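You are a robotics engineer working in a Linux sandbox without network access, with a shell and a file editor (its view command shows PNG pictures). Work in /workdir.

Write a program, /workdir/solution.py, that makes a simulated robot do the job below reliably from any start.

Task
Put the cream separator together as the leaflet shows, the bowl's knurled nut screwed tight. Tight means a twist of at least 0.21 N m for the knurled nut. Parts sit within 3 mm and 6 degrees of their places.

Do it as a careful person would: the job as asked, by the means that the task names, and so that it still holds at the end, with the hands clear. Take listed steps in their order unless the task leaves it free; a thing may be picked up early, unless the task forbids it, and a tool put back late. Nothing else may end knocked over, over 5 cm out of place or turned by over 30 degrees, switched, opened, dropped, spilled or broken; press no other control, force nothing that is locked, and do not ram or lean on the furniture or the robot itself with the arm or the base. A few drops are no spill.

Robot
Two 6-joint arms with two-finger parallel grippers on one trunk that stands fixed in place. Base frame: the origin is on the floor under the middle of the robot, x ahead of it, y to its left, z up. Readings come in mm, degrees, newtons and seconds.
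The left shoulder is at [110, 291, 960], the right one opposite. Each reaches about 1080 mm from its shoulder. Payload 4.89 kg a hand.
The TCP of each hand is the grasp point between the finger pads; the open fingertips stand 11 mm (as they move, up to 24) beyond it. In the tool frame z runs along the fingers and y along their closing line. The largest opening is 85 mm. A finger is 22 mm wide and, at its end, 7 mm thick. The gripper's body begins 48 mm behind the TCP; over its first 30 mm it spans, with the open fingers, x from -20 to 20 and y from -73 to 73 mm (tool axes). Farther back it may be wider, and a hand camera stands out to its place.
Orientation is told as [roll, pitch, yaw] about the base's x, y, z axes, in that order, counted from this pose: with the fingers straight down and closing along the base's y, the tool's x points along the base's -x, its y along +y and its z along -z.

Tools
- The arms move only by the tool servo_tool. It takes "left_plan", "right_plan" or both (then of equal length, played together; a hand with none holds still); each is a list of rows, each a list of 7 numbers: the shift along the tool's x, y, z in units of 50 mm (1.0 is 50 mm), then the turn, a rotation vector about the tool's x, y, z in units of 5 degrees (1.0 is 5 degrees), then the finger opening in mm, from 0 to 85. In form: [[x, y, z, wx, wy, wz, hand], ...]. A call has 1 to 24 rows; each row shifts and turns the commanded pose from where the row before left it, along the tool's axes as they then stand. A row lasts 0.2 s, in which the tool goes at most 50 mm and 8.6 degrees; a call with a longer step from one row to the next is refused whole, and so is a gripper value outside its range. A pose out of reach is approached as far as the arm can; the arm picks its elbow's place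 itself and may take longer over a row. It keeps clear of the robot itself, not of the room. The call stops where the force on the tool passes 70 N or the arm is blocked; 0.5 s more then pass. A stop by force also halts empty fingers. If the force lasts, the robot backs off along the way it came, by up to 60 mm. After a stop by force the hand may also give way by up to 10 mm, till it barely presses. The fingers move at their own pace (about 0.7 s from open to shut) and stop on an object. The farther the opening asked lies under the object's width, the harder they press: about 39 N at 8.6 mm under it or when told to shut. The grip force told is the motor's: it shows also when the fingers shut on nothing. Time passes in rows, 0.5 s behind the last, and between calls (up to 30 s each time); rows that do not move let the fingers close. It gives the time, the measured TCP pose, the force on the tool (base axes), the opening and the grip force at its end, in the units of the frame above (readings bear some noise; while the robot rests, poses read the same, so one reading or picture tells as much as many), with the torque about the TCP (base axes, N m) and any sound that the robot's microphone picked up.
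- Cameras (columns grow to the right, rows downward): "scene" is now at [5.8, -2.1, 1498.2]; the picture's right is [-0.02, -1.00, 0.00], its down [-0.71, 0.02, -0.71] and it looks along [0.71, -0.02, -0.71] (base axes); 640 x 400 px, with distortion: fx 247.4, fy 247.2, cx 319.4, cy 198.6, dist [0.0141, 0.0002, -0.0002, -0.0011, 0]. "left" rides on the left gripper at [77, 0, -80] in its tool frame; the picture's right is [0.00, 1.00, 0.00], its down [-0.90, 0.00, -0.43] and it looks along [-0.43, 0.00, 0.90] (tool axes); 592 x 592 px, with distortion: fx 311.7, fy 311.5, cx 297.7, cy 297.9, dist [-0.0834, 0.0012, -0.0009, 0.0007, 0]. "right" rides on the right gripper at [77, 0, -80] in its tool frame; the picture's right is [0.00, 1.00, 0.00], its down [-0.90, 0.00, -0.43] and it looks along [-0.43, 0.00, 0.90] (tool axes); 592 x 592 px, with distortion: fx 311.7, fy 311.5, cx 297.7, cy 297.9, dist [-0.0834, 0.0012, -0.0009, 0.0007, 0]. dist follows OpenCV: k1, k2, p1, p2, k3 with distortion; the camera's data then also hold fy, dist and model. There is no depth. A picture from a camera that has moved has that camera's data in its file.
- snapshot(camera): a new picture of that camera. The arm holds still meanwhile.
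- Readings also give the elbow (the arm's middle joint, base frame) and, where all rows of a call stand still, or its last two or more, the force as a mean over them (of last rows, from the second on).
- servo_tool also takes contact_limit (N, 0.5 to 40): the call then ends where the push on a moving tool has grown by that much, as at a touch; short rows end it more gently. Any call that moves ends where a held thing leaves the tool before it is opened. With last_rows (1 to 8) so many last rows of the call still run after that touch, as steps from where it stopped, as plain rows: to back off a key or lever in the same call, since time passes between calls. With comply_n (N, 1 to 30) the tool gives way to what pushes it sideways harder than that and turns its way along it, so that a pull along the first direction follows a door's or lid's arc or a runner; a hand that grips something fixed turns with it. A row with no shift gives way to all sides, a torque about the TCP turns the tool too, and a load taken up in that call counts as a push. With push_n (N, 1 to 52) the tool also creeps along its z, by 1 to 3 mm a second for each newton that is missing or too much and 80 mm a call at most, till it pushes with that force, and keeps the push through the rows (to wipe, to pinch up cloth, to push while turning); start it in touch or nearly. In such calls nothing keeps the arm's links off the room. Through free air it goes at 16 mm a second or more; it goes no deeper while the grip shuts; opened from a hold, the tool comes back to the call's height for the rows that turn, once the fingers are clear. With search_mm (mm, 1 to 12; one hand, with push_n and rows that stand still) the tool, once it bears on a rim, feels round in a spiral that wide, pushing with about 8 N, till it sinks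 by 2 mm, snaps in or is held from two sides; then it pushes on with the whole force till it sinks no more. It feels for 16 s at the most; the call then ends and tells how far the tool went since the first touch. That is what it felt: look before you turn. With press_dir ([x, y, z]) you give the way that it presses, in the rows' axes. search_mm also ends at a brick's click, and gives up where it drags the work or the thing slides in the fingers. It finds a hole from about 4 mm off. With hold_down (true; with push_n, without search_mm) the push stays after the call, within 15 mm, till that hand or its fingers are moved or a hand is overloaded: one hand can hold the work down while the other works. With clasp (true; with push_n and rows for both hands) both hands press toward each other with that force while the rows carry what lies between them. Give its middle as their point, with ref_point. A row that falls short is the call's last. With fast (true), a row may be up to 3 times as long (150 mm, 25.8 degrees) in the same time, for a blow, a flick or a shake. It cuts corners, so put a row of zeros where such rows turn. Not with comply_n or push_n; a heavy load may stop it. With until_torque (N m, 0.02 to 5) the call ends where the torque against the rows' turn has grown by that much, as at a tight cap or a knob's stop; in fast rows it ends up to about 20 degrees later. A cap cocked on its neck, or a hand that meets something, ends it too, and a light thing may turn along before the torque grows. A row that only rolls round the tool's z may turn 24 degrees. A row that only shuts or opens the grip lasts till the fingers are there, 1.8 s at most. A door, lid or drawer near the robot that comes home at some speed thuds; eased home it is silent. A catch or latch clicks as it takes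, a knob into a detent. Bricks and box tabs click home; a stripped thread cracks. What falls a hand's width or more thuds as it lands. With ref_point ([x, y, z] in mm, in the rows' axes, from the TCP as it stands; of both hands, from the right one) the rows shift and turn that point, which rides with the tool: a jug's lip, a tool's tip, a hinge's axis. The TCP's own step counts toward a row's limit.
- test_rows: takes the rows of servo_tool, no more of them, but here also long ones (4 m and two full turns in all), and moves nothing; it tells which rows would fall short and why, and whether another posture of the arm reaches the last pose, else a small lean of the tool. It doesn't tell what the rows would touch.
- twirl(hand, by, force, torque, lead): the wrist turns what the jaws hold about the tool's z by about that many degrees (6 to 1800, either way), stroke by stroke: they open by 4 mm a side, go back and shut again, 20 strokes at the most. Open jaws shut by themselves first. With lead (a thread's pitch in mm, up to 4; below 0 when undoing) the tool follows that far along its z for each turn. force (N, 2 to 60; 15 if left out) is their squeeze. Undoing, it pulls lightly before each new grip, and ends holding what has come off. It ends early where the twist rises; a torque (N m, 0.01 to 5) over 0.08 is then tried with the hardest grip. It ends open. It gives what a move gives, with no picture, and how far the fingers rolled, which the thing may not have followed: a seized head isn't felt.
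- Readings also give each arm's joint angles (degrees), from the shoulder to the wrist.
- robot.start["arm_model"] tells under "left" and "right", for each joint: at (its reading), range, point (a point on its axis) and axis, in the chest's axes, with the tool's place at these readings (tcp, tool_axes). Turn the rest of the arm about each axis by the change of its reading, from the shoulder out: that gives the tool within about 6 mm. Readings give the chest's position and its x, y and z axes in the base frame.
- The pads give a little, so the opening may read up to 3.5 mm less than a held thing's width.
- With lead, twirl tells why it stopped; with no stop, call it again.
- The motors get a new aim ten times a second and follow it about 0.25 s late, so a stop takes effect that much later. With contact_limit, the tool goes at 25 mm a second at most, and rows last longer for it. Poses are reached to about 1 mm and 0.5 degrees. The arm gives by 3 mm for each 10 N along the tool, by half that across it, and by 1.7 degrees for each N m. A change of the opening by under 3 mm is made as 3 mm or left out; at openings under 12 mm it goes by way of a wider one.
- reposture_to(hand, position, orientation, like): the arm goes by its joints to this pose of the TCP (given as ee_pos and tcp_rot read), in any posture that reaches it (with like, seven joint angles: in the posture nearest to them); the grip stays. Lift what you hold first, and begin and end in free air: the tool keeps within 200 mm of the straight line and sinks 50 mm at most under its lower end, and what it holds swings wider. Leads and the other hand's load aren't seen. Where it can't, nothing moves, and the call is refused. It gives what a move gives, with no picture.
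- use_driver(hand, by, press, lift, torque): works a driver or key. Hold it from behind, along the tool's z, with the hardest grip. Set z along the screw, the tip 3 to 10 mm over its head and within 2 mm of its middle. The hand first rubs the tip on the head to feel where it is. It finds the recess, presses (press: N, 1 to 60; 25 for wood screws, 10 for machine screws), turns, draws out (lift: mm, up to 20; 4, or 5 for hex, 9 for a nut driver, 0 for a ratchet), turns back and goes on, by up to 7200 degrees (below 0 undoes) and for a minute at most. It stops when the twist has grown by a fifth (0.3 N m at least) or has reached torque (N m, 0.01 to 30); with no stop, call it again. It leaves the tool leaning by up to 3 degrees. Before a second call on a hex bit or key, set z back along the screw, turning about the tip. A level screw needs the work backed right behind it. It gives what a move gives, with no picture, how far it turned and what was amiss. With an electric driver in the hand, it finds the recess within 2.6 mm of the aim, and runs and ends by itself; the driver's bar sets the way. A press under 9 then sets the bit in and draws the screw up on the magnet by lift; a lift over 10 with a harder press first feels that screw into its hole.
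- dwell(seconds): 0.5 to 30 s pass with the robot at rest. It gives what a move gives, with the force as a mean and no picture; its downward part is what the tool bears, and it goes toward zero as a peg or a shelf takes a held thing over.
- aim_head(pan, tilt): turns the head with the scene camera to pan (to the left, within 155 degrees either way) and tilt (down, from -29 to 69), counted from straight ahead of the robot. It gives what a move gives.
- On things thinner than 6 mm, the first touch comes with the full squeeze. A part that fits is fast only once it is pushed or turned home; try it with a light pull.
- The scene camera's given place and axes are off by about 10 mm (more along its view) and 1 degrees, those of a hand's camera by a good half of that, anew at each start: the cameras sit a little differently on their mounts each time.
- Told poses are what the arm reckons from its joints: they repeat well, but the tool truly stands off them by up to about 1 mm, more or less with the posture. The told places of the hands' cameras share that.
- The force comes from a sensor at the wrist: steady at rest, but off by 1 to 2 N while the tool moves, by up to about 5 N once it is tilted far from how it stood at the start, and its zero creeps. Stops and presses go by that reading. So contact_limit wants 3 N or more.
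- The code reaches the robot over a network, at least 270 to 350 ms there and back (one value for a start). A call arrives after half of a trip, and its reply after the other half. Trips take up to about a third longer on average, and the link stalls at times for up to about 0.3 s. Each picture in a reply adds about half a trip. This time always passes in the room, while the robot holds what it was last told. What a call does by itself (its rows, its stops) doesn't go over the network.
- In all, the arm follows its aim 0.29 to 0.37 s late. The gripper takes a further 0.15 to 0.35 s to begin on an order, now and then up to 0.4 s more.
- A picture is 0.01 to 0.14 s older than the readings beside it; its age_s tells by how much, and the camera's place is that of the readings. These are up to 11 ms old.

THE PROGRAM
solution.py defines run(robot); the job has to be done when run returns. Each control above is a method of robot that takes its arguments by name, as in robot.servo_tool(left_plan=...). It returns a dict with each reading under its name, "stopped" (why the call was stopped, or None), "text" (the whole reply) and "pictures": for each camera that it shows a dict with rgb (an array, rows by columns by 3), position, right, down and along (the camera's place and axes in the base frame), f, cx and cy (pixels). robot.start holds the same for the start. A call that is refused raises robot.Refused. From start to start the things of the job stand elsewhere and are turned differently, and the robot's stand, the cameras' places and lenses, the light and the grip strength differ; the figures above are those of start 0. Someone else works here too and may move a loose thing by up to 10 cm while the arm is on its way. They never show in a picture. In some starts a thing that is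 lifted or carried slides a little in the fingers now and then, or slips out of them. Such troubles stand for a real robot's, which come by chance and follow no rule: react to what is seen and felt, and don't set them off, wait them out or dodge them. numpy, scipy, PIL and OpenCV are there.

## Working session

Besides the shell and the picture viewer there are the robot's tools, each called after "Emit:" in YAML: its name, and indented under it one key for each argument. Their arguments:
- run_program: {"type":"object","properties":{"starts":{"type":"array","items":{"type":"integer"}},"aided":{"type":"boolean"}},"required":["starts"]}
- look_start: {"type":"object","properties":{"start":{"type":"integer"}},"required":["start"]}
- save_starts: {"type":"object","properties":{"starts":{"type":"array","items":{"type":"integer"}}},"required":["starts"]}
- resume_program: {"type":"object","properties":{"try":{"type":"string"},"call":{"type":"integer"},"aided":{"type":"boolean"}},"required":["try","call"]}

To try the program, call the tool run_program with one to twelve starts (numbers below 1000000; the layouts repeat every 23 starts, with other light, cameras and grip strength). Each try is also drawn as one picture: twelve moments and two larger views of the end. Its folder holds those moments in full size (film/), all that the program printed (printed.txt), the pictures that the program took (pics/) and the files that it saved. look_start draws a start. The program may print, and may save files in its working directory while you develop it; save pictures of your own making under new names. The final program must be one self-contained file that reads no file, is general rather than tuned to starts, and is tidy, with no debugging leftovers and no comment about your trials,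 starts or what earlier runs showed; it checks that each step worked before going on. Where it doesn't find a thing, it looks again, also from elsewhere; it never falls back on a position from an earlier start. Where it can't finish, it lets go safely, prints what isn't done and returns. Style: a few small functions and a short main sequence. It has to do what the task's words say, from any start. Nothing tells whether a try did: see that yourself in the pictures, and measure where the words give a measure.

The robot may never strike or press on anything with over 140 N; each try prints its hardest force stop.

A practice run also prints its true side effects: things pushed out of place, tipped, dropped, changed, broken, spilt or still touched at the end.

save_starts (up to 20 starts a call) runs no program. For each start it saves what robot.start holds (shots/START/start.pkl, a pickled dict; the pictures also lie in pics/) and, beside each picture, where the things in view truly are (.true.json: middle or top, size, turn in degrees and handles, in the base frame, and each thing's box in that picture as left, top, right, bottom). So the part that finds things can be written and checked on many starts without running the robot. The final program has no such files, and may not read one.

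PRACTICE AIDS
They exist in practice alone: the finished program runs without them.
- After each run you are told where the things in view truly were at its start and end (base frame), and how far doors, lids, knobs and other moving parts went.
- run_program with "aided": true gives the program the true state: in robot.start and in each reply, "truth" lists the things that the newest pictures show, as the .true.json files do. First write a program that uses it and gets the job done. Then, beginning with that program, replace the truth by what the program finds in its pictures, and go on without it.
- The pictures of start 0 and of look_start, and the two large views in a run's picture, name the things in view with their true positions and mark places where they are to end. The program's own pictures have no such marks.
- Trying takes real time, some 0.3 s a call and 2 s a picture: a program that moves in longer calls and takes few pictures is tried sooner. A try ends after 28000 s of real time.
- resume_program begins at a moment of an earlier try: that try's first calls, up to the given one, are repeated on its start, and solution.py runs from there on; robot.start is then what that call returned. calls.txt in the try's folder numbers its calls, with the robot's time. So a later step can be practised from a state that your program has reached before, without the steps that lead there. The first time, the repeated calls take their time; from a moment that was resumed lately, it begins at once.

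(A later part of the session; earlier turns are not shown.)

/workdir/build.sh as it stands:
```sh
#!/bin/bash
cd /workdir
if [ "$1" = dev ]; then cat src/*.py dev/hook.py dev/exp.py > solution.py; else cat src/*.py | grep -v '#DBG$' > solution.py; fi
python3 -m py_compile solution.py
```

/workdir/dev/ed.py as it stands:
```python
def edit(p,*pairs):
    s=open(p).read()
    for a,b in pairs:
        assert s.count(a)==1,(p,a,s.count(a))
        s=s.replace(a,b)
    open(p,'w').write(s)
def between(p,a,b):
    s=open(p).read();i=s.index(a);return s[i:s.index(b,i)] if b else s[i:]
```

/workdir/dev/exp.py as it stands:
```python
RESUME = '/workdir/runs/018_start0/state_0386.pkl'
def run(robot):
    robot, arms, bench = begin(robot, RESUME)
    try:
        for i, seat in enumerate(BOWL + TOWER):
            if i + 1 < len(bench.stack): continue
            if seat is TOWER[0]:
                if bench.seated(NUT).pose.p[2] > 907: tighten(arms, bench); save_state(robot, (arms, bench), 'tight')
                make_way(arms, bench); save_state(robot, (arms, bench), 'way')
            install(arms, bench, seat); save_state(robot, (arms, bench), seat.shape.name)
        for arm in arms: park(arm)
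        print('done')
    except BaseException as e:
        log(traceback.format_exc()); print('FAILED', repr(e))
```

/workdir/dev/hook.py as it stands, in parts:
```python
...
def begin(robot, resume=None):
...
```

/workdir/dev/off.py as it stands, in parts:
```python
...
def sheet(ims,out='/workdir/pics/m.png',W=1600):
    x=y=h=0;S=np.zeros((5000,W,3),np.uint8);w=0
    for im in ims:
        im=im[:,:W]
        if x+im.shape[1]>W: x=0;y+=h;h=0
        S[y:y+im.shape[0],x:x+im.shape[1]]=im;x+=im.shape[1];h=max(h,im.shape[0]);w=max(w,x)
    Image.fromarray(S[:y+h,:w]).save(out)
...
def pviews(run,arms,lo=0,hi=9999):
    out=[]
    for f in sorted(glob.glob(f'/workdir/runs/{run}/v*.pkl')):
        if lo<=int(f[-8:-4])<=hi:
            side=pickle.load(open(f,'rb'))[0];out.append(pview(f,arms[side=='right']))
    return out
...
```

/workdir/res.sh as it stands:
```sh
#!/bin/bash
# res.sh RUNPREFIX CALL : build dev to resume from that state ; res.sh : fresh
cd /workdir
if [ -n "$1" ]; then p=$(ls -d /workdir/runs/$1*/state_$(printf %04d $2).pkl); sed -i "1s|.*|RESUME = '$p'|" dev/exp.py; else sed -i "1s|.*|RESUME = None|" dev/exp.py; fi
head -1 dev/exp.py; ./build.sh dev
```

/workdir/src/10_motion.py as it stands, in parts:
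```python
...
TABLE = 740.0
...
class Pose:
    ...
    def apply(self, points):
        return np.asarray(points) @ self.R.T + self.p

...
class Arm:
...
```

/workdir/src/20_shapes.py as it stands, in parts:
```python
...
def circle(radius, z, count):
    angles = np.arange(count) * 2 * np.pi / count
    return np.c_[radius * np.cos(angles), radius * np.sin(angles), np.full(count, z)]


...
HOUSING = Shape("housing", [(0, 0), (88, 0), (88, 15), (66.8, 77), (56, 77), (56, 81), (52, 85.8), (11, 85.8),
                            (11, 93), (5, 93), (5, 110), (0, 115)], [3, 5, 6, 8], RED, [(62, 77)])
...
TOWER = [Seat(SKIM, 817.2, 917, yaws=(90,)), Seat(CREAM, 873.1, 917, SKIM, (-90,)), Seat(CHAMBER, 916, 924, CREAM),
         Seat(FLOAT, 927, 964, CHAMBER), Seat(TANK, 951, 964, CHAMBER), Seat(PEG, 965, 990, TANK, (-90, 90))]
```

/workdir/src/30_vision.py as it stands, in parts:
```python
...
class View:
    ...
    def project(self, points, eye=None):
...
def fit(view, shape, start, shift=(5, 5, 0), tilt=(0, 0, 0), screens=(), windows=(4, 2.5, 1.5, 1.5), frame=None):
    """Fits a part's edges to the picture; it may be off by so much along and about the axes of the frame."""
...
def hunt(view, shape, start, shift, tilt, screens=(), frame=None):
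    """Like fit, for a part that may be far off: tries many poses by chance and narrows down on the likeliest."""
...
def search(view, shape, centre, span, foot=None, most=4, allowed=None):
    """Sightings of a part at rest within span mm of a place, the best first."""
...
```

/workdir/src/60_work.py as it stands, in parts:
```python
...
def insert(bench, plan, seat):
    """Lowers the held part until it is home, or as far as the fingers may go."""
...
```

```bash
cd /workdir; cut -c1-260 runs/019_start0/log.txt | head -70
```

```text
plan tap peg left -59.895435692182836 [-0. -0. -0.] -> 9.135876188892667e-08 [-0. -0. -0.] [949.99 480.   746.06] 4
  #387 servo r t1066.5 [500.9, -480.6, 1114.3] [-0.2, 0.0, 0.4] F[0.2, 0.5, 0.4] M[-0.07, 0.04, -0.03] w85.1 g0.0   
  #388 servo l t1070.9 [922.5, 406.8, 807.0] [-0.2, -0.1, -59.8] F[-0.5, 0.5, 0.0] M[-0.05, -0.05, -0.01] w84.8 g0.0   
  #389 snap left
spot tap peg [935.27 384.53 746.06] [ 0.44 -0.4   0.  ] 0.62 0.88 1.0
  #390 servo l t1074.2 [922.5, 406.9, 807.2] [-0.2, -0.1, -59.8] F[-0.5, 0.6, 0.2] M[-0.08, -0.05, -0.01] w20.5 g0.0   
  #391 servo l t1077.8 [922.3, 406.3, 765.7] [0.2, 0.1, -59.5] F[0.1, 0.7, 0.0] M[-0.1, 0.02, -0.01] w20.5 g0.2 {'contact_limit': 5}  
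  #392 servo l t1080.0 [922.3, 406.3, 765.9] [0.2, 0.1, -59.5] F[-0.1, 1.1, 0.2] M[-0.16, -0.01, -0.02] w11.9 g38.6   
  #393 servo l t1082.4 [922.4, 406.1, 796.1] [0.2, 0.0, -59.5] F[-0.1, 0.3, -0.6] M[-0.06, -0.01, -0.01] w11.9 g38.7   
  #394 snap left
hold tap peg [-0.18  0.01  1.05] [ 0.4   0.24 -0.24] 0.95 0.65 0.69
  #395 servo l t1087.7 [924.9, 480.1, 789.4] [0.1, -0.3, 0.2] F[0.0, 0.7, -0.1] M[-0.1, 0.0, 0.0] w11.9 g38.8   
  #396 snap left
hold tap peg [-0.19  0.05  0.58] [ 0.04 -1.08  0.14] 0.95 0.59 0.69
  #397 servo l t1092.5 [924.6, 480.2, 765.9] [0.1, 0.7, 0.2] F[-0.7, 1.0, 0.8] M[-0.16, -0.08, -0.01] w11.9 g39.0 {'contact_limit': 3} stopped in row 17 (left hand): the force on the tool changed by as much as was asked; the commanded pose now l 
  #398 servo l t1094.4 [924.6, 480.2, 765.9] [0.1, 0.7, 0.2] F[-0.5, 0.7, 0.1] M[-0.1, -0.05, -0.01] w20.5 g0.0   
  #399 servo l t1096.2 [924.7, 480.5, 781.8] [0.2, 0.7, 0.2] F[-0.3, 1.2, -0.5] M[-0.16, -0.04, -0.02] w20.5 g0.1   
  #400 servo l t1098.3 [924.6, 479.7, 811.0] [0.2, 0.7, 0.2] F[-0.2, 0.4, 0.3] M[-0.05, -0.01, -0.03] w85.1 g0.1   
  #401 servo l t1100.0 [924.7, 479.7, 811.1] [0.2, 0.7, 0.2] F[-0.5, 0.4, 0.2] M[-0.06, -0.05, -0.03] w85.1 g0.0   
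  #402 snap left
spot tap peg [949.19 480.06 746.06] [-0.81  0.06 -0.  ] 0.64 0.72 1.0
plan tap peg left 179.773344548398 [-0. 35.  0.] -> -0.22282647586164472 [  0.   -54.41  -0.  ] [752.77   1.06 965.  ] 37
  #403 servo l t1106.5 [844.1, 472.4, 830.3] [0.1, 30.1, 154.7] F[0.1, -0.2, 0.1] M[0.03, 0.02, 0.0] w85.1 g0.1   
  #404 servo l t1108.7 [831.0, 480.7, 807.3] [0.0, 34.9, 179.7] F[-0.7, 1.0, 2.6] M[-0.09, 0.15, -0.11] w85.1 g0.0   
  #405 snap left
spot tap peg [948.93 480.36 746.06] [-0.25  0.29  0.  ] 0.66 0.8 1.0
  #406 servo l t1111.3 [831.0, 480.7, 807.4] [0.0, 34.9, 179.6] F[-0.7, 1.1, 2.6] M[-0.1, 0.16, -0.12] w47.2 g0.0   
  #407 servo l t1115.0 [830.3, 480.2, 766.3] [0.0, 34.9, -179.9] F[-0.8, 0.8, 2.1] M[-0.08, 0.1, -0.09] w47.2 g0.0 {'contact_limit': 5}  
  #408 servo l t1117.0 [830.3, 480.3, 766.5] [0.0, 34.9, -179.9] F[-0.7, 1.3, 2.4] M[-0.11, 0.11, -0.12] w38.0 g39.2   
  #409 servo l t1119.5 [830.3, 480.1, 796.4] [0.0, 34.9, -179.9] F[-1.0, 1.0, 1.1] M[-0.09, 0.02, -0.11] w38.0 g39.1   
  #410 snap left
hold tap peg [-0.02 -0.97 -0.18] [-0.06 -0.37 -0.41] 0.97 0.65 0.88
  #411 servo l t1125.9 [780.7, 239.4, 1193.0] [-0.3, -10.3, 90.2] F[-0.3, 1.3, 0.3] M[-0.17, -0.01, -0.03] w38.0 g39.2   
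  #412 servo l t1130.5 [733.0, -0.7, 1117.5] [-0.8, -54.9, 0.7] F[-1.4, 0.8, 2.9] M[-0.04, 0.28, -0.12] w38.0 g38.7   
  #413 snap left
hold tap peg [-0.46 -0.65 -0.13] [-0.25  0.14 -0.06] 0.97 0.62 0.88
  guide milk tank [-0.32  0.03  0.  ] 0.73 0.95
  #414 servo l t1132.7 [733.2, 1.5, 1113.1] [0.1, -54.9, -0.1] F[-1.3, 0.7, 2.0] M[-0.02, 0.18, -0.1] w38.0 g39.2 {'contact_limit': 8}  
  #415 servo l t1134.1 [732.1, 1.3, 1113.0] [0.0, -55.4, -0.5] F[-0.9, 1.2, 2.4] M[-0.07, 0.26, -0.15] w38.0 g38.9 {'contact_limit': 8}  
  #416 servo l t1139.5 [732.0, 1.3, 1085.9] [0.0, -55.0, -0.5] F[-0.8, 1.1, 3.4] M[-0.1, 0.17, -0.18] w38.0 g38.7 {'contact_limit': 4} stopped in row 23 (left hand): the force on the tool changed by as much as was asked; the commanded pose now l 
put tap peg [751.96   1.45 967.12] over seat 2.1 short -4 [-0.8  1.1  3.4]
  #417 servo l t1142.2 [731.7, 1.1, 1117.1] [0.0, -54.9, -0.5] F[-0.9, 0.3, 2.0] M[0.0, 0.2, -0.08] w38.0 g38.9   
  #418 snap left
hold tap peg [ 0.43  0.09 -0.05] [ 0.03 -0.32  0.01] 0.97 0.62 0.88
  guide milk tank [-0.12  0.12  0.  ] 0.71 0.95
  #419 servo l t1144.5 [732.7, 1.3, 1113.1] [0.0, -54.9, 0.0] F[-1.6, 1.5, 2.1] M[-0.08, 0.16, -0.21] w38.0 g39.1 {'contact_limit': 8}  
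  #420 servo l t1150.0 [732.1, 0.9, 1086.4] [-0.6, -54.6, 0.5] F[-0.5, 0.7, 2.8] M[-0.03, 0.15, -0.1] w38.0 g38.2 {'contact_limit': 4} stopped in row 23 (left hand): the force on the tool changed by as much as was asked; the commanded pose now l 
  #421 servo l t1167.6 [730.8, 3.7, 1085.9] [-1.2, -54.5, 0.2] F[-3.1, -0.5, 9.3] M[-0.17, 0.26, -0.16] w38.0 g39.1 {'push_n': 6, 'search_mm': 3, 'press_dir': [0.8151277957285543, 0.006066107379378306, 0.5792494099884525]}  ['the left tool went since the first
  #422 servo l t1169.3 [731.2, 3.7, 1085.9] [-1.1, -54.5, 0.7] F[-1.1, 0.1, 3.1] M[-0.19, 0.19, -0.19] w38.0 g39.0 {'contact_limit': 4} stopped in row 4 (left hand): the force on the tool changed by as much as was asked; the commanded pose now li 
put tap peg [750.55   2.72 966.9 ] over seat 2.0 short -4 [-1.1  0.1  3.1]
  #423 servo l t1171.3 [732.1, 3.7, 1086.2] [-1.2, -54.5, 0.8] F[-0.8, 1.4, 2.5] M[-0.08, 0.23, -0.19] w47.5 g0.0   
  #424 servo l t1173.5 [732.0, 3.8, 1117.9] [-1.2, -54.5, 0.8] F[-1.3, 1.1, 1.7] M[-0.05, 0.1, -0.17] w47.5 g0.0   
  #425 servo l t1175.5 [731.3, 3.8, 1147.8] [-0.4, -54.5, 0.1] F[-1.4, 1.1, 1.3] M[-0.05, 0.06, -0.18] w85.1 g0.1   
  #426 servo l t1177.2 [731.3, 3.8, 1147.8] [-0.4, -54.5, 0.1] F[-1.4, 1.2, 1.3] M[-0.06, 0.05, -0.18] w85.1 g0.0   
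  #427 snap left
sits tap peg [-0.22  1.2   1.92] [ 0.02 -1.03  0.34] 0.3 0.73 0.6 1.0
=== tap peg state at call 427
  #428 servo l t1182.0 [499.5, 479.9, 1146.7] [-0.1, 0.1, 0.0] F[-0.1, 0.5, -0.7] M[-0.05, 0.0, -0.02] w85.1 g0.1   
```

```bash
cd /workdir && sed -i 's/Seat(PEG, 965, 990/Seat(PEG, 967, 990/' src/20_shapes.py
python3 - <<'E'
import sys; sys.path.insert(0,'dev')
from ed import *
edit('dev/exp.py',("def run(robot):\n    robot, arms, bench = begin(robot, RESUME)\n","SURVEY_ONLY = True\ndef run(robot):\n    robot, arms, bench = begin(robot, RESUME)\n    if SURVEY_ONLY: return print(len(bench.loose), round(bench.facing, 1))\n"))
E
./res.sh
```

```text
RESUME = None
```

Emit:
run_program:
  starts: [3,4,8,10,12,15,18,19]

```text
start 3: the program ran to its end; ended at 73 s after 34 calls; force stops 0; side effects: none; picture: runs/020_start3/film.png
truly, at the start (base frame, mm): bowl base middle [754.0, 482.0, 781.0], turned 123.0 degrees; rubber seal middle [866.0, 248.0, 766.0], turned -86.0 degrees; cone disc middle [702.0, 152.0, 771.0], turned -86.0 degrees; cone disc middle [697.0, 237.0, 771.0], turned -86.0 degrees; cone disc middle [691.0, 322.0, 771.0], turned -86.0 degrees; cone disc middle [787.0, 158.0, 771.0], turned -86.0 degrees; cone disc middle [781.0, 243.0, 771.0], turned -86.0 degrees; cone disc middle [776.0, 328.0, 771.0], turned -86.0 degrees; necked top disc middle [872.0, 163.0, 778.0], turned -86.0 degrees; bowl hood middle [953.0, 454.0, 768.0], turned 93.0 degrees; skim milk spout middle [778.0, -230.0, 777.0], turned -134.0 degrees; cream spout middle [1112.0, -263.0, 765.0], turned 0.0 degrees; float chamber middle [751.0, -508.0, 763.0], turned 169.0 degrees; float middle [958.0, 81.0, 756.0], turned -82.0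 degrees; milk tank middle [994.0, -556.0, 791.0], turned -81.0 degrees; tap peg middle [946.0, 277.0, 747.0], turned 25.0 degrees
truly, at the end (base frame, mm): bowl base middle [754.0, 482.0, 781.0], turned 123.0 degrees; rubber seal middle [866.0, 248.0, 766.0], turned -86.0 degrees; cone disc middle [702.0, 152.0, 771.0], turned -86.0 degrees; cone disc middle [697.0, 237.0, 771.0], turned -86.0 degrees; cone disc middle [691.0, 322.0, 771.0], turned -86.0 degrees; cone disc middle [787.0, 158.0, 771.0], turned -86.0 degrees; cone disc middle [781.0, 243.0, 771.0], turned -86.0 degrees; cone disc middle [776.0, 328.0, 771.0], turned -86.0 degrees; necked top disc middle [872.0, 163.0, 778.0], turned -86.0 degrees; bowl hood middle [953.0, 454.0, 768.0], turned 93.0 degrees; skim milk spout middle [778.0, -230.0, 777.0], turned -134.0 degrees; cream spout middle [1112.0, -263.0, 765.0], turned 0.0 degrees; float chamber middle [751.0, -508.0, 763.0], turned 169.0 degrees; float middle [958.0, 81.0, 756.0], turned -82.0 degrees; milk tank middle [994.0, -556.0, 791.0], turned -81.0 degrees; tap peg middle [946.0, 277.0, 747.0], turned 25.0 degrees
17 -0.5

start 4: the program ran to its end; ended at 75 s after 34 calls; force stops 0; side effects: none; picture: runs/020_start4/film.png
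truly, at the start (base frame, mm): bowl base middle [689.0, 388.0, 781.0], turned 112.0 degrees; rubber seal middle [813.0, 190.0, 766.0], turned -93.0 degrees; cone disc middle [639.0, 115.0, 771.0], turned -93.0 degrees; cone disc middle [644.0, 200.0, 771.0], turned -93.0 degrees; cone disc middle [649.0, 285.0, 771.0], turned -93.0 degrees; cone disc middle [724.0, 110.0, 771.0], turned -93.0 degrees; cone disc middle [729.0, 195.0, 771.0], turned -93.0 degrees; cone disc middle [733.0, 280.0, 771.0], turned -93.0 degrees; necked top disc middle [808.0, 105.0, 778.0], turned -93.0 degrees; bowl hood middle [918.0, 284.0, 768.0], turned -167.0 degrees; skim milk spout middle [722.0, -225.0, 777.0], turned -179.0 degrees; cream spout middle [1028.0, -259.0, 765.0], turned -10.0 degrees; float chamber middle [693.0, -477.0, 763.0], turned 169.0 degrees; float middle [882.0, -127.0, 756.0], turned 158.0 degrees; milk tank middle [924.0, -538.0, 791.0], turned -144.0 degrees; tap peg middle [713.0, 466.0, 747.0], turned 120.0 degrees
truly, at the end (base frame, mm): bowl base middle [689.0, 388.0, 781.0], turned 112.0 degrees; rubber seal middle [813.0, 190.0, 766.0], turned -93.0 degrees; cone disc middle [639.0, 115.0, 771.0], turned -93.0 degrees; cone disc middle [644.0, 200.0, 771.0], turned -93.0 degrees; cone disc middle [649.0, 285.0, 771.0], turned -93.0 degrees; cone disc middle [724.0, 110.0, 771.0], turned -93.0 degrees; cone disc middle [729.0, 195.0, 771.0], turned -93.0 degrees; cone disc middle [733.0, 280.0, 771.0], turned -93.0 degrees; necked top disc middle [808.0, 105.0, 778.0], turned -93.0 degrees; bowl hood middle [918.0, 284.0, 768.0], turned -167.0 degrees; skim milk spout middle [722.0, -225.0, 777.0], turned -179.0 degrees; cream spout middle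 [1028.0, -259.0, 765.0], turned -10.0 degrees; float chamber middle [693.0, -477.0, 763.0], turned 169.0 degrees; float middle [882.0, -127.0, 756.0], turned 158.0 degrees; milk tank middle [924.0, -538.0, 791.0], turned -144.0 degrees; tap peg middle [713.0, 466.0, 747.0], turned 120.0 degrees
17 -0.6

start 8: the program ran to its end; ended at 68 s after 33 calls; force stops 0; side effects: none; picture: runs/020_start8/film.png
truly, at the start (base frame, mm): bowl base middle [673.0, 370.0, 781.0], turned 43.0 degrees; rubber seal middle [825.0, 155.0, 766.0], turned -94.0 degrees; cone disc middle [650.0, 81.0, 771.0], turned -94.0 degrees; cone disc middle [655.0, 166.0, 771.0], turned -94.0 degrees; cone disc middle [661.0, 251.0, 771.0], turned -94.0 degrees; cone disc middle [735.0, 76.0, 771.0], turned -94.0 degrees; cone disc middle [740.0, 161.0, 771.0], turned -94.0 degrees; cone disc middle [746.0, 246.0, 771.0], turned -94.0 degrees; necked top disc middle [820.0, 71.0, 778.0], turned -94.0 degrees; bowl hood middle [783.0, 450.0, 768.0], turned 110.0 degrees; skim milk spout middle [672.0, -362.0, 777.0], turned 82.0 degrees; cream spout middle [940.0, -280.0, 765.0], turned -158.0 degrees; float chamber middle [726.0, -580.0, 763.0], turned 43.0 degrees; float middle [620.0, -154.0, 756.0], turned -11.0 degrees; milk tank middle [978.0, -519.0, 791.0], turned 83.0 degrees; tap peg middle [908.0, 289.0, 747.0], turned 20.0 degrees
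truly, at the end (base frame, mm): bowl base middle [673.0, 370.0, 781.0], turned 43.0 degrees; rubber seal middle [825.0, 155.0, 766.0], turned -94.0 degrees; cone disc middle [650.0, 81.0, 771.0], turned -94.0 degrees; cone disc middle [655.0, 166.0, 771.0], turned -94.0 degrees; cone disc middle [661.0, 251.0, 771.0], turned -94.0 degrees; cone disc middle [735.0, 76.0, 771.0], turned -94.0 degrees; cone disc middle [740.0, 161.0, 771.0], turned -94.0 degrees; cone disc middle [746.0, 246.0, 771.0], turned -94.0 degrees; necked top disc middle [820.0, 71.0, 778.0], turned -94.0 degrees; bowl hood middle [783.0, 450.0, 768.0], turned 110.0 degrees; skim milk spout middle [672.0, -362.0, 777.0], turned 82.0 degrees; cream spout middle [940.0, -280.0, 765.0], turned -158.0 degrees; float chamber middle [726.0, -580.0, 763.0], turned 43.0 degrees; float middle [620.0, -154.0, 756.0], turned -11.0 degrees; milk tank middle [978.0, -519.0, 791.0], turned 83.0 degrees; tap peg middle [908.0, 289.0, 747.0], turned 20.0 degrees
17 -0.5

start 10: the program ran to its end; ended at 73 s after 34 calls; force stops 0; side effects: none; picture: runs/020_start10/film.png
truly, at the start (base frame, mm): bowl base middle [679.0, 465.0, 781.0], turned 148.0 degrees; rubber seal middle [864.0, 271.0, 766.0], turned -89.0 degrees; cone disc middle [696.0, 183.0, 771.0], turned -89.0 degrees; cone disc middle [694.0, 268.0, 771.0], turned -89.0 degrees; cone disc middle [692.0, 353.0, 771.0], turned -89.0 degrees; cone disc middle [781.0, 185.0, 771.0], turned -89.0 degrees; cone disc middle [779.0, 270.0, 771.0], turned -89.0 degrees; cone disc middle [777.0, 355.0, 771.0], turned -89.0 degrees; necked top disc middle [866.0, 186.0, 778.0], turned -89.0 degrees; bowl hood middle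 [808.0, 512.0, 768.0], turned -127.0 degrees; skim milk spout middle [711.0, -225.0, 777.0], turned 86.0 degrees; cream spout middle [873.0, -238.0, 765.0], turned -108.0 degrees; float chamber middle [792.0, -458.0, 763.0], turned 113.0 degrees; float middle [944.0, -48.0, 756.0], turned -48.0 degrees; milk tank middle [1093.0, -449.0, 791.0], turned 10.0 degrees; tap peg middle [898.0, 524.0, 747.0], turned -47.0 degrees
truly, at the end (base frame, mm): bowl base middle [679.0, 465.0, 781.0], turned 148.0 degrees; rubber seal middle [864.0, 271.0, 766.0], turned -89.0 degrees; cone disc middle [696.0, 183.0, 771.0], turned -89.0 degrees; cone disc middle [694.0, 268.0, 771.0], turned -89.0 degrees; cone disc middle [692.0, 353.0, 771.0], turned -89.0 degrees; cone disc middle [781.0, 185.0, 771.0], turned -89.0 degrees; cone disc middle [779.0, 270.0, 771.0], turned -89.0 degrees; cone disc middle [777.0, 355.0, 771.0], turned -89.0 degrees; necked top disc middle [866.0, 186.0, 778.0], turned -89.0 degrees; bowl hood middle [808.0, 512.0, 768.0], turned -127.0 degrees; skim milk spout middle [711.0, -225.0, 777.0], turned 86.0 degrees; cream spout middle [873.0, -238.0, 765.0], turned -108.0 degrees; float chamber middle [792.0, -458.0, 763.0], turned 113.0 degrees; float middle [944.0, -48.0, 756.0], turned -48.0 degrees; milk tank middle [1093.0, -449.0, 791.0], turned 10.0 degrees; tap peg middle [898.0, 524.0, 747.0], turned -47.0 degrees
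17 -0.1

start 12: the program ran to its end; ended at 74 s after 33 calls; force stops 0; side effects: none; picture: runs/020_start12/film.png
truly, at the start (base frame, mm): bowl base middle [776.0, 463.0, 781.0], turned -166.0 degrees; rubber seal middle [902.0, 164.0, 766.0], turned -91.0 degrees; cone disc middle [730.0, 83.0, 771.0], turned -91.0 degrees; cone disc middle [732.0, 168.0, 771.0], turned -91.0 degrees; cone disc middle [734.0, 253.0, 771.0], turned -91.0 degrees; cone disc middle [815.0, 81.0, 771.0], turned -91.0 degrees; cone disc middle [817.0, 166.0, 771.0], turned -91.0 degrees; cone disc middle [819.0, 251.0, 771.0], turned -91.0 degrees; necked top disc middle [900.0, 79.0, 778.0], turned -91.0 degrees; bowl hood middle [933.0, 358.0, 768.0], turned 13.0 degrees; skim milk spout middle [685.0, -298.0, 777.0], turned -92.0 degrees; cream spout middle [867.0, -336.0, 765.0], turned -100.0 degrees; float chamber middle [802.0, -581.0, 763.0], turned -117.0 degrees; float middle [979.0, -59.0, 756.0], turned -157.0 degrees; milk tank middle [1020.0, -578.0, 791.0], turned -79.0 degrees; tap peg middle [776.0, 351.0, 747.0], turned -67.0 degrees
truly, at the end (base frame, mm): bowl base middle [776.0, 463.0, 781.0], turned -166.0 degrees; rubber seal middle [902.0, 164.0, 766.0], turned -91.0 degrees; cone disc middle [730.0, 83.0, 771.0], turned -91.0 degrees; cone disc middle [732.0, 168.0, 771.0], turned -91.0 degrees; cone disc middle [734.0, 253.0, 771.0], turned -91.0 degrees; cone disc middle [815.0, 81.0, 771.0], turned -91.0 degrees; cone disc middle [817.0, 166.0, 771.0], turned -91.0 degrees; cone disc middle [819.0, 251.0, 771.0], turned -91.0 degrees; necked top disc middle [900.0, 79.0, 778.0], turned -91.0 degrees; bowl hood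 middle [933.0, 358.0, 768.0], turned 13.0 degrees; skim milk spout middle [685.0, -298.0, 777.0], turned -92.0 degrees; cream spout middle [867.0, -336.0, 765.0], turned -100.0 degrees; float chamber middle [802.0, -581.0, 763.0], turned -117.0 degrees; float middle [979.0, -59.0, 756.0], turned -157.0 degrees; milk tank middle [1020.0, -578.0, 791.0], turned -79.0 degrees; tap peg middle [776.0, 351.0, 747.0], turned -67.0 degrees
17 0.2

start 15: the program ran to its end; ended at 74 s after 34 calls; force stops 0; side effects: none; picture: runs/020_start15/film.png
truly, at the start (base frame, mm): bowl base middle [833.0, 539.0, 781.0], turned 32.0 degrees; rubber seal middle [810.0, 312.0, 766.0], turned -85.0 degrees; cone disc middle [648.0, 212.0, 771.0], turned -85.0 degrees; cone disc middle [640.0, 297.0, 771.0], turned -85.0 degrees; cone disc middle [633.0, 381.0, 771.0], turned -85.0 degrees; cone disc middle [733.0, 220.0, 771.0], turned -85.0 degrees; cone disc middle [725.0, 304.0, 771.0], turned -85.0 degrees; cone disc middle [717.0, 389.0, 771.0], turned -85.0 degrees; necked top disc middle [818.0, 227.0, 778.0], turned -85.0 degrees; bowl hood middle [911.0, 319.0, 768.0], turned 0.0 degrees; skim milk spout middle [675.0, -190.0, 777.0], turned 90.0 degrees; cream spout middle [899.0, -195.0, 765.0], turned -105.0 degrees; float chamber middle [647.0, -460.0, 763.0], turned 88.0 degrees; float middle [924.0, 26.0, 756.0], turned -135.0 degrees; milk tank middle [850.0, -450.0, 791.0], turned -157.0 degrees; tap peg middle [817.0, 149.0, 749.0], turned -110.0 degrees
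truly, at the end (base frame, mm): bowl base middle [833.0, 539.0, 781.0], turned 32.0 degrees; rubber seal middle [810.0, 312.0, 766.0], turned -85.0 degrees; cone disc middle [648.0, 212.0, 771.0], turned -85.0 degrees; cone disc middle [640.0, 297.0, 771.0], turned -85.0 degrees; cone disc middle [633.0, 381.0, 771.0], turned -85.0 degrees; cone disc middle [733.0, 220.0, 771.0], turned -85.0 degrees; cone disc middle [725.0, 304.0, 771.0], turned -85.0 degrees; cone disc middle [717.0, 389.0, 771.0], turned -85.0 degrees; necked top disc middle [818.0, 227.0, 778.0], turned -85.0 degrees; bowl hood middle [911.0, 319.0, 768.0], turned 0.0 degrees; skim milk spout middle [675.0, -190.0, 777.0], turned 90.0 degrees; cream spout middle [899.0, -195.0, 765.0], turned -105.0 degrees; float chamber middle [647.0, -460.0, 763.0], turned 88.0 degrees; float middle [924.0, 26.0, 756.0], turned -135.0 degrees; milk tank middle [850.0, -450.0, 791.0], turned -157.0 degrees; tap peg middle [817.0, 149.0, 749.0], turned -110.0 degrees
17 -0.4

start 18: the program crashed; ended at 68 s after 32 calls; force stops 0; side effects: none; picture: runs/020_start18/film.png
truly, at the start (base frame, mm): bowl base middle [882.0, 496.0, 781.0], turned 2.0 degrees; rubber seal middle [861.0, 293.0, 766.0], turned -84.0 degrees; cone disc middle [700.0, 192.0, 771.0], turned -84.0 degrees; cone disc middle [692.0, 277.0, 771.0], turned -84.0 degrees; cone disc middle [683.0, 361.0, 771.0], turned -84.0 degrees; cone disc middle [784.0, 201.0, 771.0], turned -84.0 degrees; cone disc middle [776.0, 285.0, 771.0], turned -84.0 degrees; cone disc middle [768.0, 370.0, 771.0], turned -84.0 degrees; necked top disc middle [869.0, 209.0, 778.0], turned -84.0 degrees; bowl hood middle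 [705.0, 573.0, 768.0], turned -170.0 degrees; skim milk spout middle [750.0, -247.0, 777.0], turned 68.0 degrees; cream spout middle [951.0, -200.0, 765.0], turned -83.0 degrees; float chamber middle [771.0, -487.0, 763.0], turned 15.0 degrees; float middle [677.0, 85.0, 756.0], turned 55.0 degrees; milk tank middle [980.0, -497.0, 791.0], turned 75.0 degrees; tap peg middle [968.0, 367.0, 747.0], turned -15.0 degrees
truly, at the end (base frame, mm): bowl base middle [882.0, 496.0, 781.0], turned 2.0 degrees; rubber seal middle [861.0, 293.0, 766.0], turned -84.0 degrees; cone disc middle [700.0, 192.0, 771.0], turned -84.0 degrees; cone disc middle [692.0, 277.0, 771.0], turned -84.0 degrees; cone disc middle [683.0, 361.0, 771.0], turned -84.0 degrees; cone disc middle [784.0, 201.0, 771.0], turned -84.0 degrees; cone disc middle [776.0, 285.0, 771.0], turned -84.0 degrees; cone disc middle [768.0, 370.0, 771.0], turned -84.0 degrees; necked top disc middle [869.0, 209.0, 778.0], turned -84.0 degrees; bowl hood middle [705.0, 573.0, 768.0], turned -170.0 degrees; skim milk spout middle [750.0, -247.0, 777.0], turned 68.0 degrees; cream spout middle [951.0, -200.0, 765.0], turned -83.0 degrees; float middle [677.0, 85.0, 756.0], turned 55.0 degrees; tap peg middle [968.0, 367.0, 747.0], turned -15.0 degrees; knurled nut middle [688.0, -73.0, 746.0], turned -113.0 degrees; drying board middle [776.0, 285.0, 761.0], turned -84.0 degrees
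Traceback (most recent call last):
  File "solution.py", line 1398, in run
    robot, arms, bench = begin(robot, RESUME)
                         ~~~~~^^^^^^^^^^^^^^^
  File "solution.py", line 1390, in begin
    arms = [Arm(robot, side) for side in ('left', 'right')]; bench = survey(arms)
                                                                     ~~~~~~^^^^^^
  File "solution.py", line 878, in survey
    views, centre = view_housing(arm, wide)
                    ~~~~~~~~~~~~^^^^^^^^^^^
  File "solution.py", line 866, in view_housing
    raise Trouble("the housing is not seen well enough")
<run_path>.Trouble: the housing is not seen well enough

start 19: the program crashed; ended at 68 s after 32 calls; force stops 0; side effects: none; picture: runs/020_start19/film.png
truly, at the start (base frame, mm): bowl base middle [662.0, 490.0, 781.0], turned -93.0 degrees; rubber seal middle [802.0, 245.0, 766.0], turned -88.0 degrees; cone disc middle [636.0, 153.0, 771.0], turned -88.0 degrees; cone disc middle [632.0, 238.0, 771.0], turned -88.0 degrees; cone disc middle [629.0, 323.0, 771.0], turned -88.0 degrees; cone disc middle [721.0, 156.0, 771.0], turned -88.0 degrees; cone disc middle [717.0, 241.0, 771.0], turned -88.0 degrees; cone disc middle [714.0, 326.0, 771.0], turned -88.0 degrees; necked top disc middle [806.0, 160.0, 778.0], turned -88.0 degrees; bowl hood middle [855.0, 520.0, 768.0], turned -166.0 degrees; skim milk spout middle [661.0, -237.0, 777.0], turned 94.0 degrees; cream spout middle [848.0, -208.0, 765.0], turned -88.0 degrees; float chamber middle [682.0, -470.0, 763.0], turned 102.0 degrees; float middle [968.0, -208.0, 756.0], turned -127.0 degrees; milk tank middle [940.0, -522.0, 791.0], turned 101.0 degrees; tap peg middle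 [655.0, 554.0, 747.0], turned 146.0 degrees
truly, at the end (base frame, mm): bowl base middle [662.0, 490.0, 781.0], turned -93.0 degrees; rubber seal middle [802.0, 245.0, 766.0], turned -88.0 degrees; cone disc middle [636.0, 153.0, 771.0], turned -88.0 degrees; cone disc middle [632.0, 238.0, 771.0], turned -88.0 degrees; cone disc middle [629.0, 323.0, 771.0], turned -88.0 degrees; cone disc middle [721.0, 156.0, 771.0], turned -88.0 degrees; cone disc middle [717.0, 241.0, 771.0], turned -88.0 degrees; cone disc middle [714.0, 326.0, 771.0], turned -88.0 degrees; necked top disc middle [806.0, 160.0, 778.0], turned -88.0 degrees; bowl hood middle [855.0, 520.0, 768.0], turned -166.0 degrees; skim milk spout middle [661.0, -237.0, 777.0], turned 94.0 degrees; cream spout middle [848.0, -208.0, 765.0], turned -88.0 degrees; float middle [968.0, -208.0, 756.0], turned -127.0 degrees; tap peg middle [655.0, 554.0, 747.0], turned 146.0 degrees; knurled nut middle [910.0, 284.0, 746.0], turned 154.0 degrees; drying board middle [717.0, 241.0, 761.0], turned -88.0 degrees
Traceback (most recent call last):
  File "solution.py", line 1398, in run
    robot, arms, bench = begin(robot, RESUME)
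                         ~~~~~^^^^^^^^^^^^^^^
  File "solution.py", line 1390, in begin
    arms = [Arm(robot, side) for side in ('left', 'right')]; bench = survey(arms)
                                                                     ~~~~~~^^^^^^
  File "solution.py", line 878, in survey
    views, centre = view_housing(arm, wide)
                    ~~~~~~~~~~~~^^^^^^^^^^^
  File "solution.py", line 866, in view_housing
    raise Trouble("the housing is not seen well enough")
<run_path>.Trouble: the housing is not seen well enough
```

```bash
cd /workdir; for d in runs/020_*; do echo $d; grep -E '^(limit|left end|centres)|leant' $d/log.txt | cut -c1-150 | tr '\n' ' '; echo; done
```

```text
runs/020_start10
limit 636.0 centres [array([799.8 ,  -0.14]), array([799.5,   0.6])] left end 648.0 
runs/020_start12
limit 548.0 centres [array([800.93, -99.95]), array([ 799.81, -100.23])] left end 550.0 
runs/020_start15
limit 698.0 centres [array([749.84,  49.29]), array([750.16,  49.09])] left end 698.0 
runs/020_start18
limit 658.0 
runs/020_start19
limit 636.0 
runs/020_start3
limit 600.0 centres [array([799.73, -50.38]), array([800.24, -50.51])] left end 598.0 
runs/020_start4
limit 600.0 centres [array([750.25, -50.21]), array([749.71, -50.76])] left end 600.0 
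runs/020_start8
limit 546.0 centres [array([750.6, -99.6]), array([ 750.52, -100.2 ])] left end 550.0 
```

```bash
cd /workdir; cat > dev/t3.py <<'E'
from off import *
ims=[]
for st,c in ((18,(800,0)),(19,(750,0))):
    arms=[Arm(FakeRobot,s) for s in('left','right')]
    V=pviews(f'020_start{st}',arms)
    for v in V[-5:]:
        seen=[s for rise in (-15,-5,5,15) for s in search(v,HOUSING,np.array(c),30,TABLE+rise,most=1)]
        seen=[fit(v,HOUSING,s.pose,(5,5,5),(.3,.3,0)) for s in seen]
        print(st,[(s.pose.p.round().tolist(),round(float(s.match),2),round(float(s.colour),2),round(s.share,2)) for s in seen])
        im=v.rgb.copy()
        if seen:
            for u in v.project(max(seen,key=lambda s:s.worth).pose.apply(HOUSING.points)): cv2.circle(im,tuple(int(x) for x in u.round()),1,(0,255,255),-1)
        if v is not V[-5]: ims.append(cv2.resize(im[::-1,::-1],(400,400),interpolation=cv2.INTER_AREA))
sheet(ims,W=1600)
E
cd dev; python3 t3.py
```

```text
18 [([810.0, 4.0, 727.0], 0.4, 1.0, np.float64(1.0)), ([803.0, -1.0, 741.0], 0.82, 1.0, np.float64(1.0)), ([802.0, -1.0, 741.0], 0.82, 1.0, np.float64(1.0)), ([794.0, -8.0, 757.0], 0.56, 1.0, np.float64(1.0))]
18 [([812.0, -2.0, 724.0], 0.22, 0.58, np.float64(1.0)), ([804.0, 0.0, 740.0], 0.81, 1.0, np.float64(1.0)), ([804.0, 0.0, 740.0], 0.81, 1.0, np.float64(1.0)), ([799.0, -3.0, 750.0], 0.44, 1.0, np.float64(1.0))]
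18 [([801.0, -14.0, 724.0], 0.27, 0.5, np.float64(1.0)), ([800.0, -2.0, 740.0], 0.85, 1.0, np.float64(1.0)), ([798.0, 4.0, 747.0], 0.52, 1.0, np.float64(1.0)), ([803.0, 8.0, 756.0], 0.25, 0.58, np.float64(1.0))]
18 [([814.0, 8.0, 724.0], 0.24, 0.5, np.float64(1.0)), ([808.0, 3.0, 733.0], 0.36, 1.0, np.float64(1.0)), ([799.0, -2.0, 746.0], 0.47, 1.0, np.float64(1.0)), ([800.0, -7.0, 754.0], 0.2, 0.58, np.float64(1.0))]
18 [([790.0, 12.0, 724.0], 0.27, 0.5, np.float64(1.0)), ([796.0, 6.0, 734.0], 0.37, 1.0, np.float64(1.0)), ([803.0, -1.0, 747.0], 0.47, 1.0, np.float64(1.0)), ([810.0, -3.0, 756.0], 0.22, 0.67, np.float64(1.0))]
19 [([760.0, 6.0, 723.0], 0.3, 0.58, np.float64(1.0)), ([753.0, 3.0, 737.0], 0.4, 1.0, np.float64(1.0)), ([748.0, -2.0, 749.0], 0.76, 1.0, np.float64(1.0)), ([748.0, -2.0, 749.0], 0.77, 1.0, np.float64(1.0))]
19 [([755.0, 9.0, 728.0], 0.27, 0.5, np.float64(1.0)), ([753.0, 8.0, 731.0], 0.24, 0.5, np.float64(1.0)), ([748.0, -1.0, 750.0], 0.79, 1.0, np.float64(1.0)), ([748.0, -1.0, 750.0], 0.79, 1.0, np.float64(1.0))]
19 [([729.0, 8.0, 724.0], 0.07, 0.42, np.float64(1.0)), ([755.0, -8.0, 735.0], 0.26, 0.5, np.float64(1.0)), ([749.0, -1.0, 746.0], 0.34, 1.0, np.float64(1.0)), ([746.0, 8.0, 757.0], 0.51, 1.0, np.float64(1.0))]
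19 [([729.0, -7.0, 725.0], 0.1, 0.5, np.float64(1.0)), ([758.0, 6.0, 735.0], 0.24, 0.5, np.float64(1.0)), ([752.0, 1.0, 744.0], 0.33, 1.0, np.float64(1.0)), ([743.0, -4.0, 757.0], 0.5, 1.0, np.float64(1.0))]
19 [([760.0, -2.0, 727.0], 0.1, 0.42, np.float64(1.0)), ([742.0, 6.0, 735.0], 0.24, 0.5, np.float64(1.0)), ([748.0, 1.0, 744.0], 0.37, 1.0, np.float64(1.0)), ([755.0, -6.0, 757.0], 0.49, 1.0, np.float64(1.0))]
```

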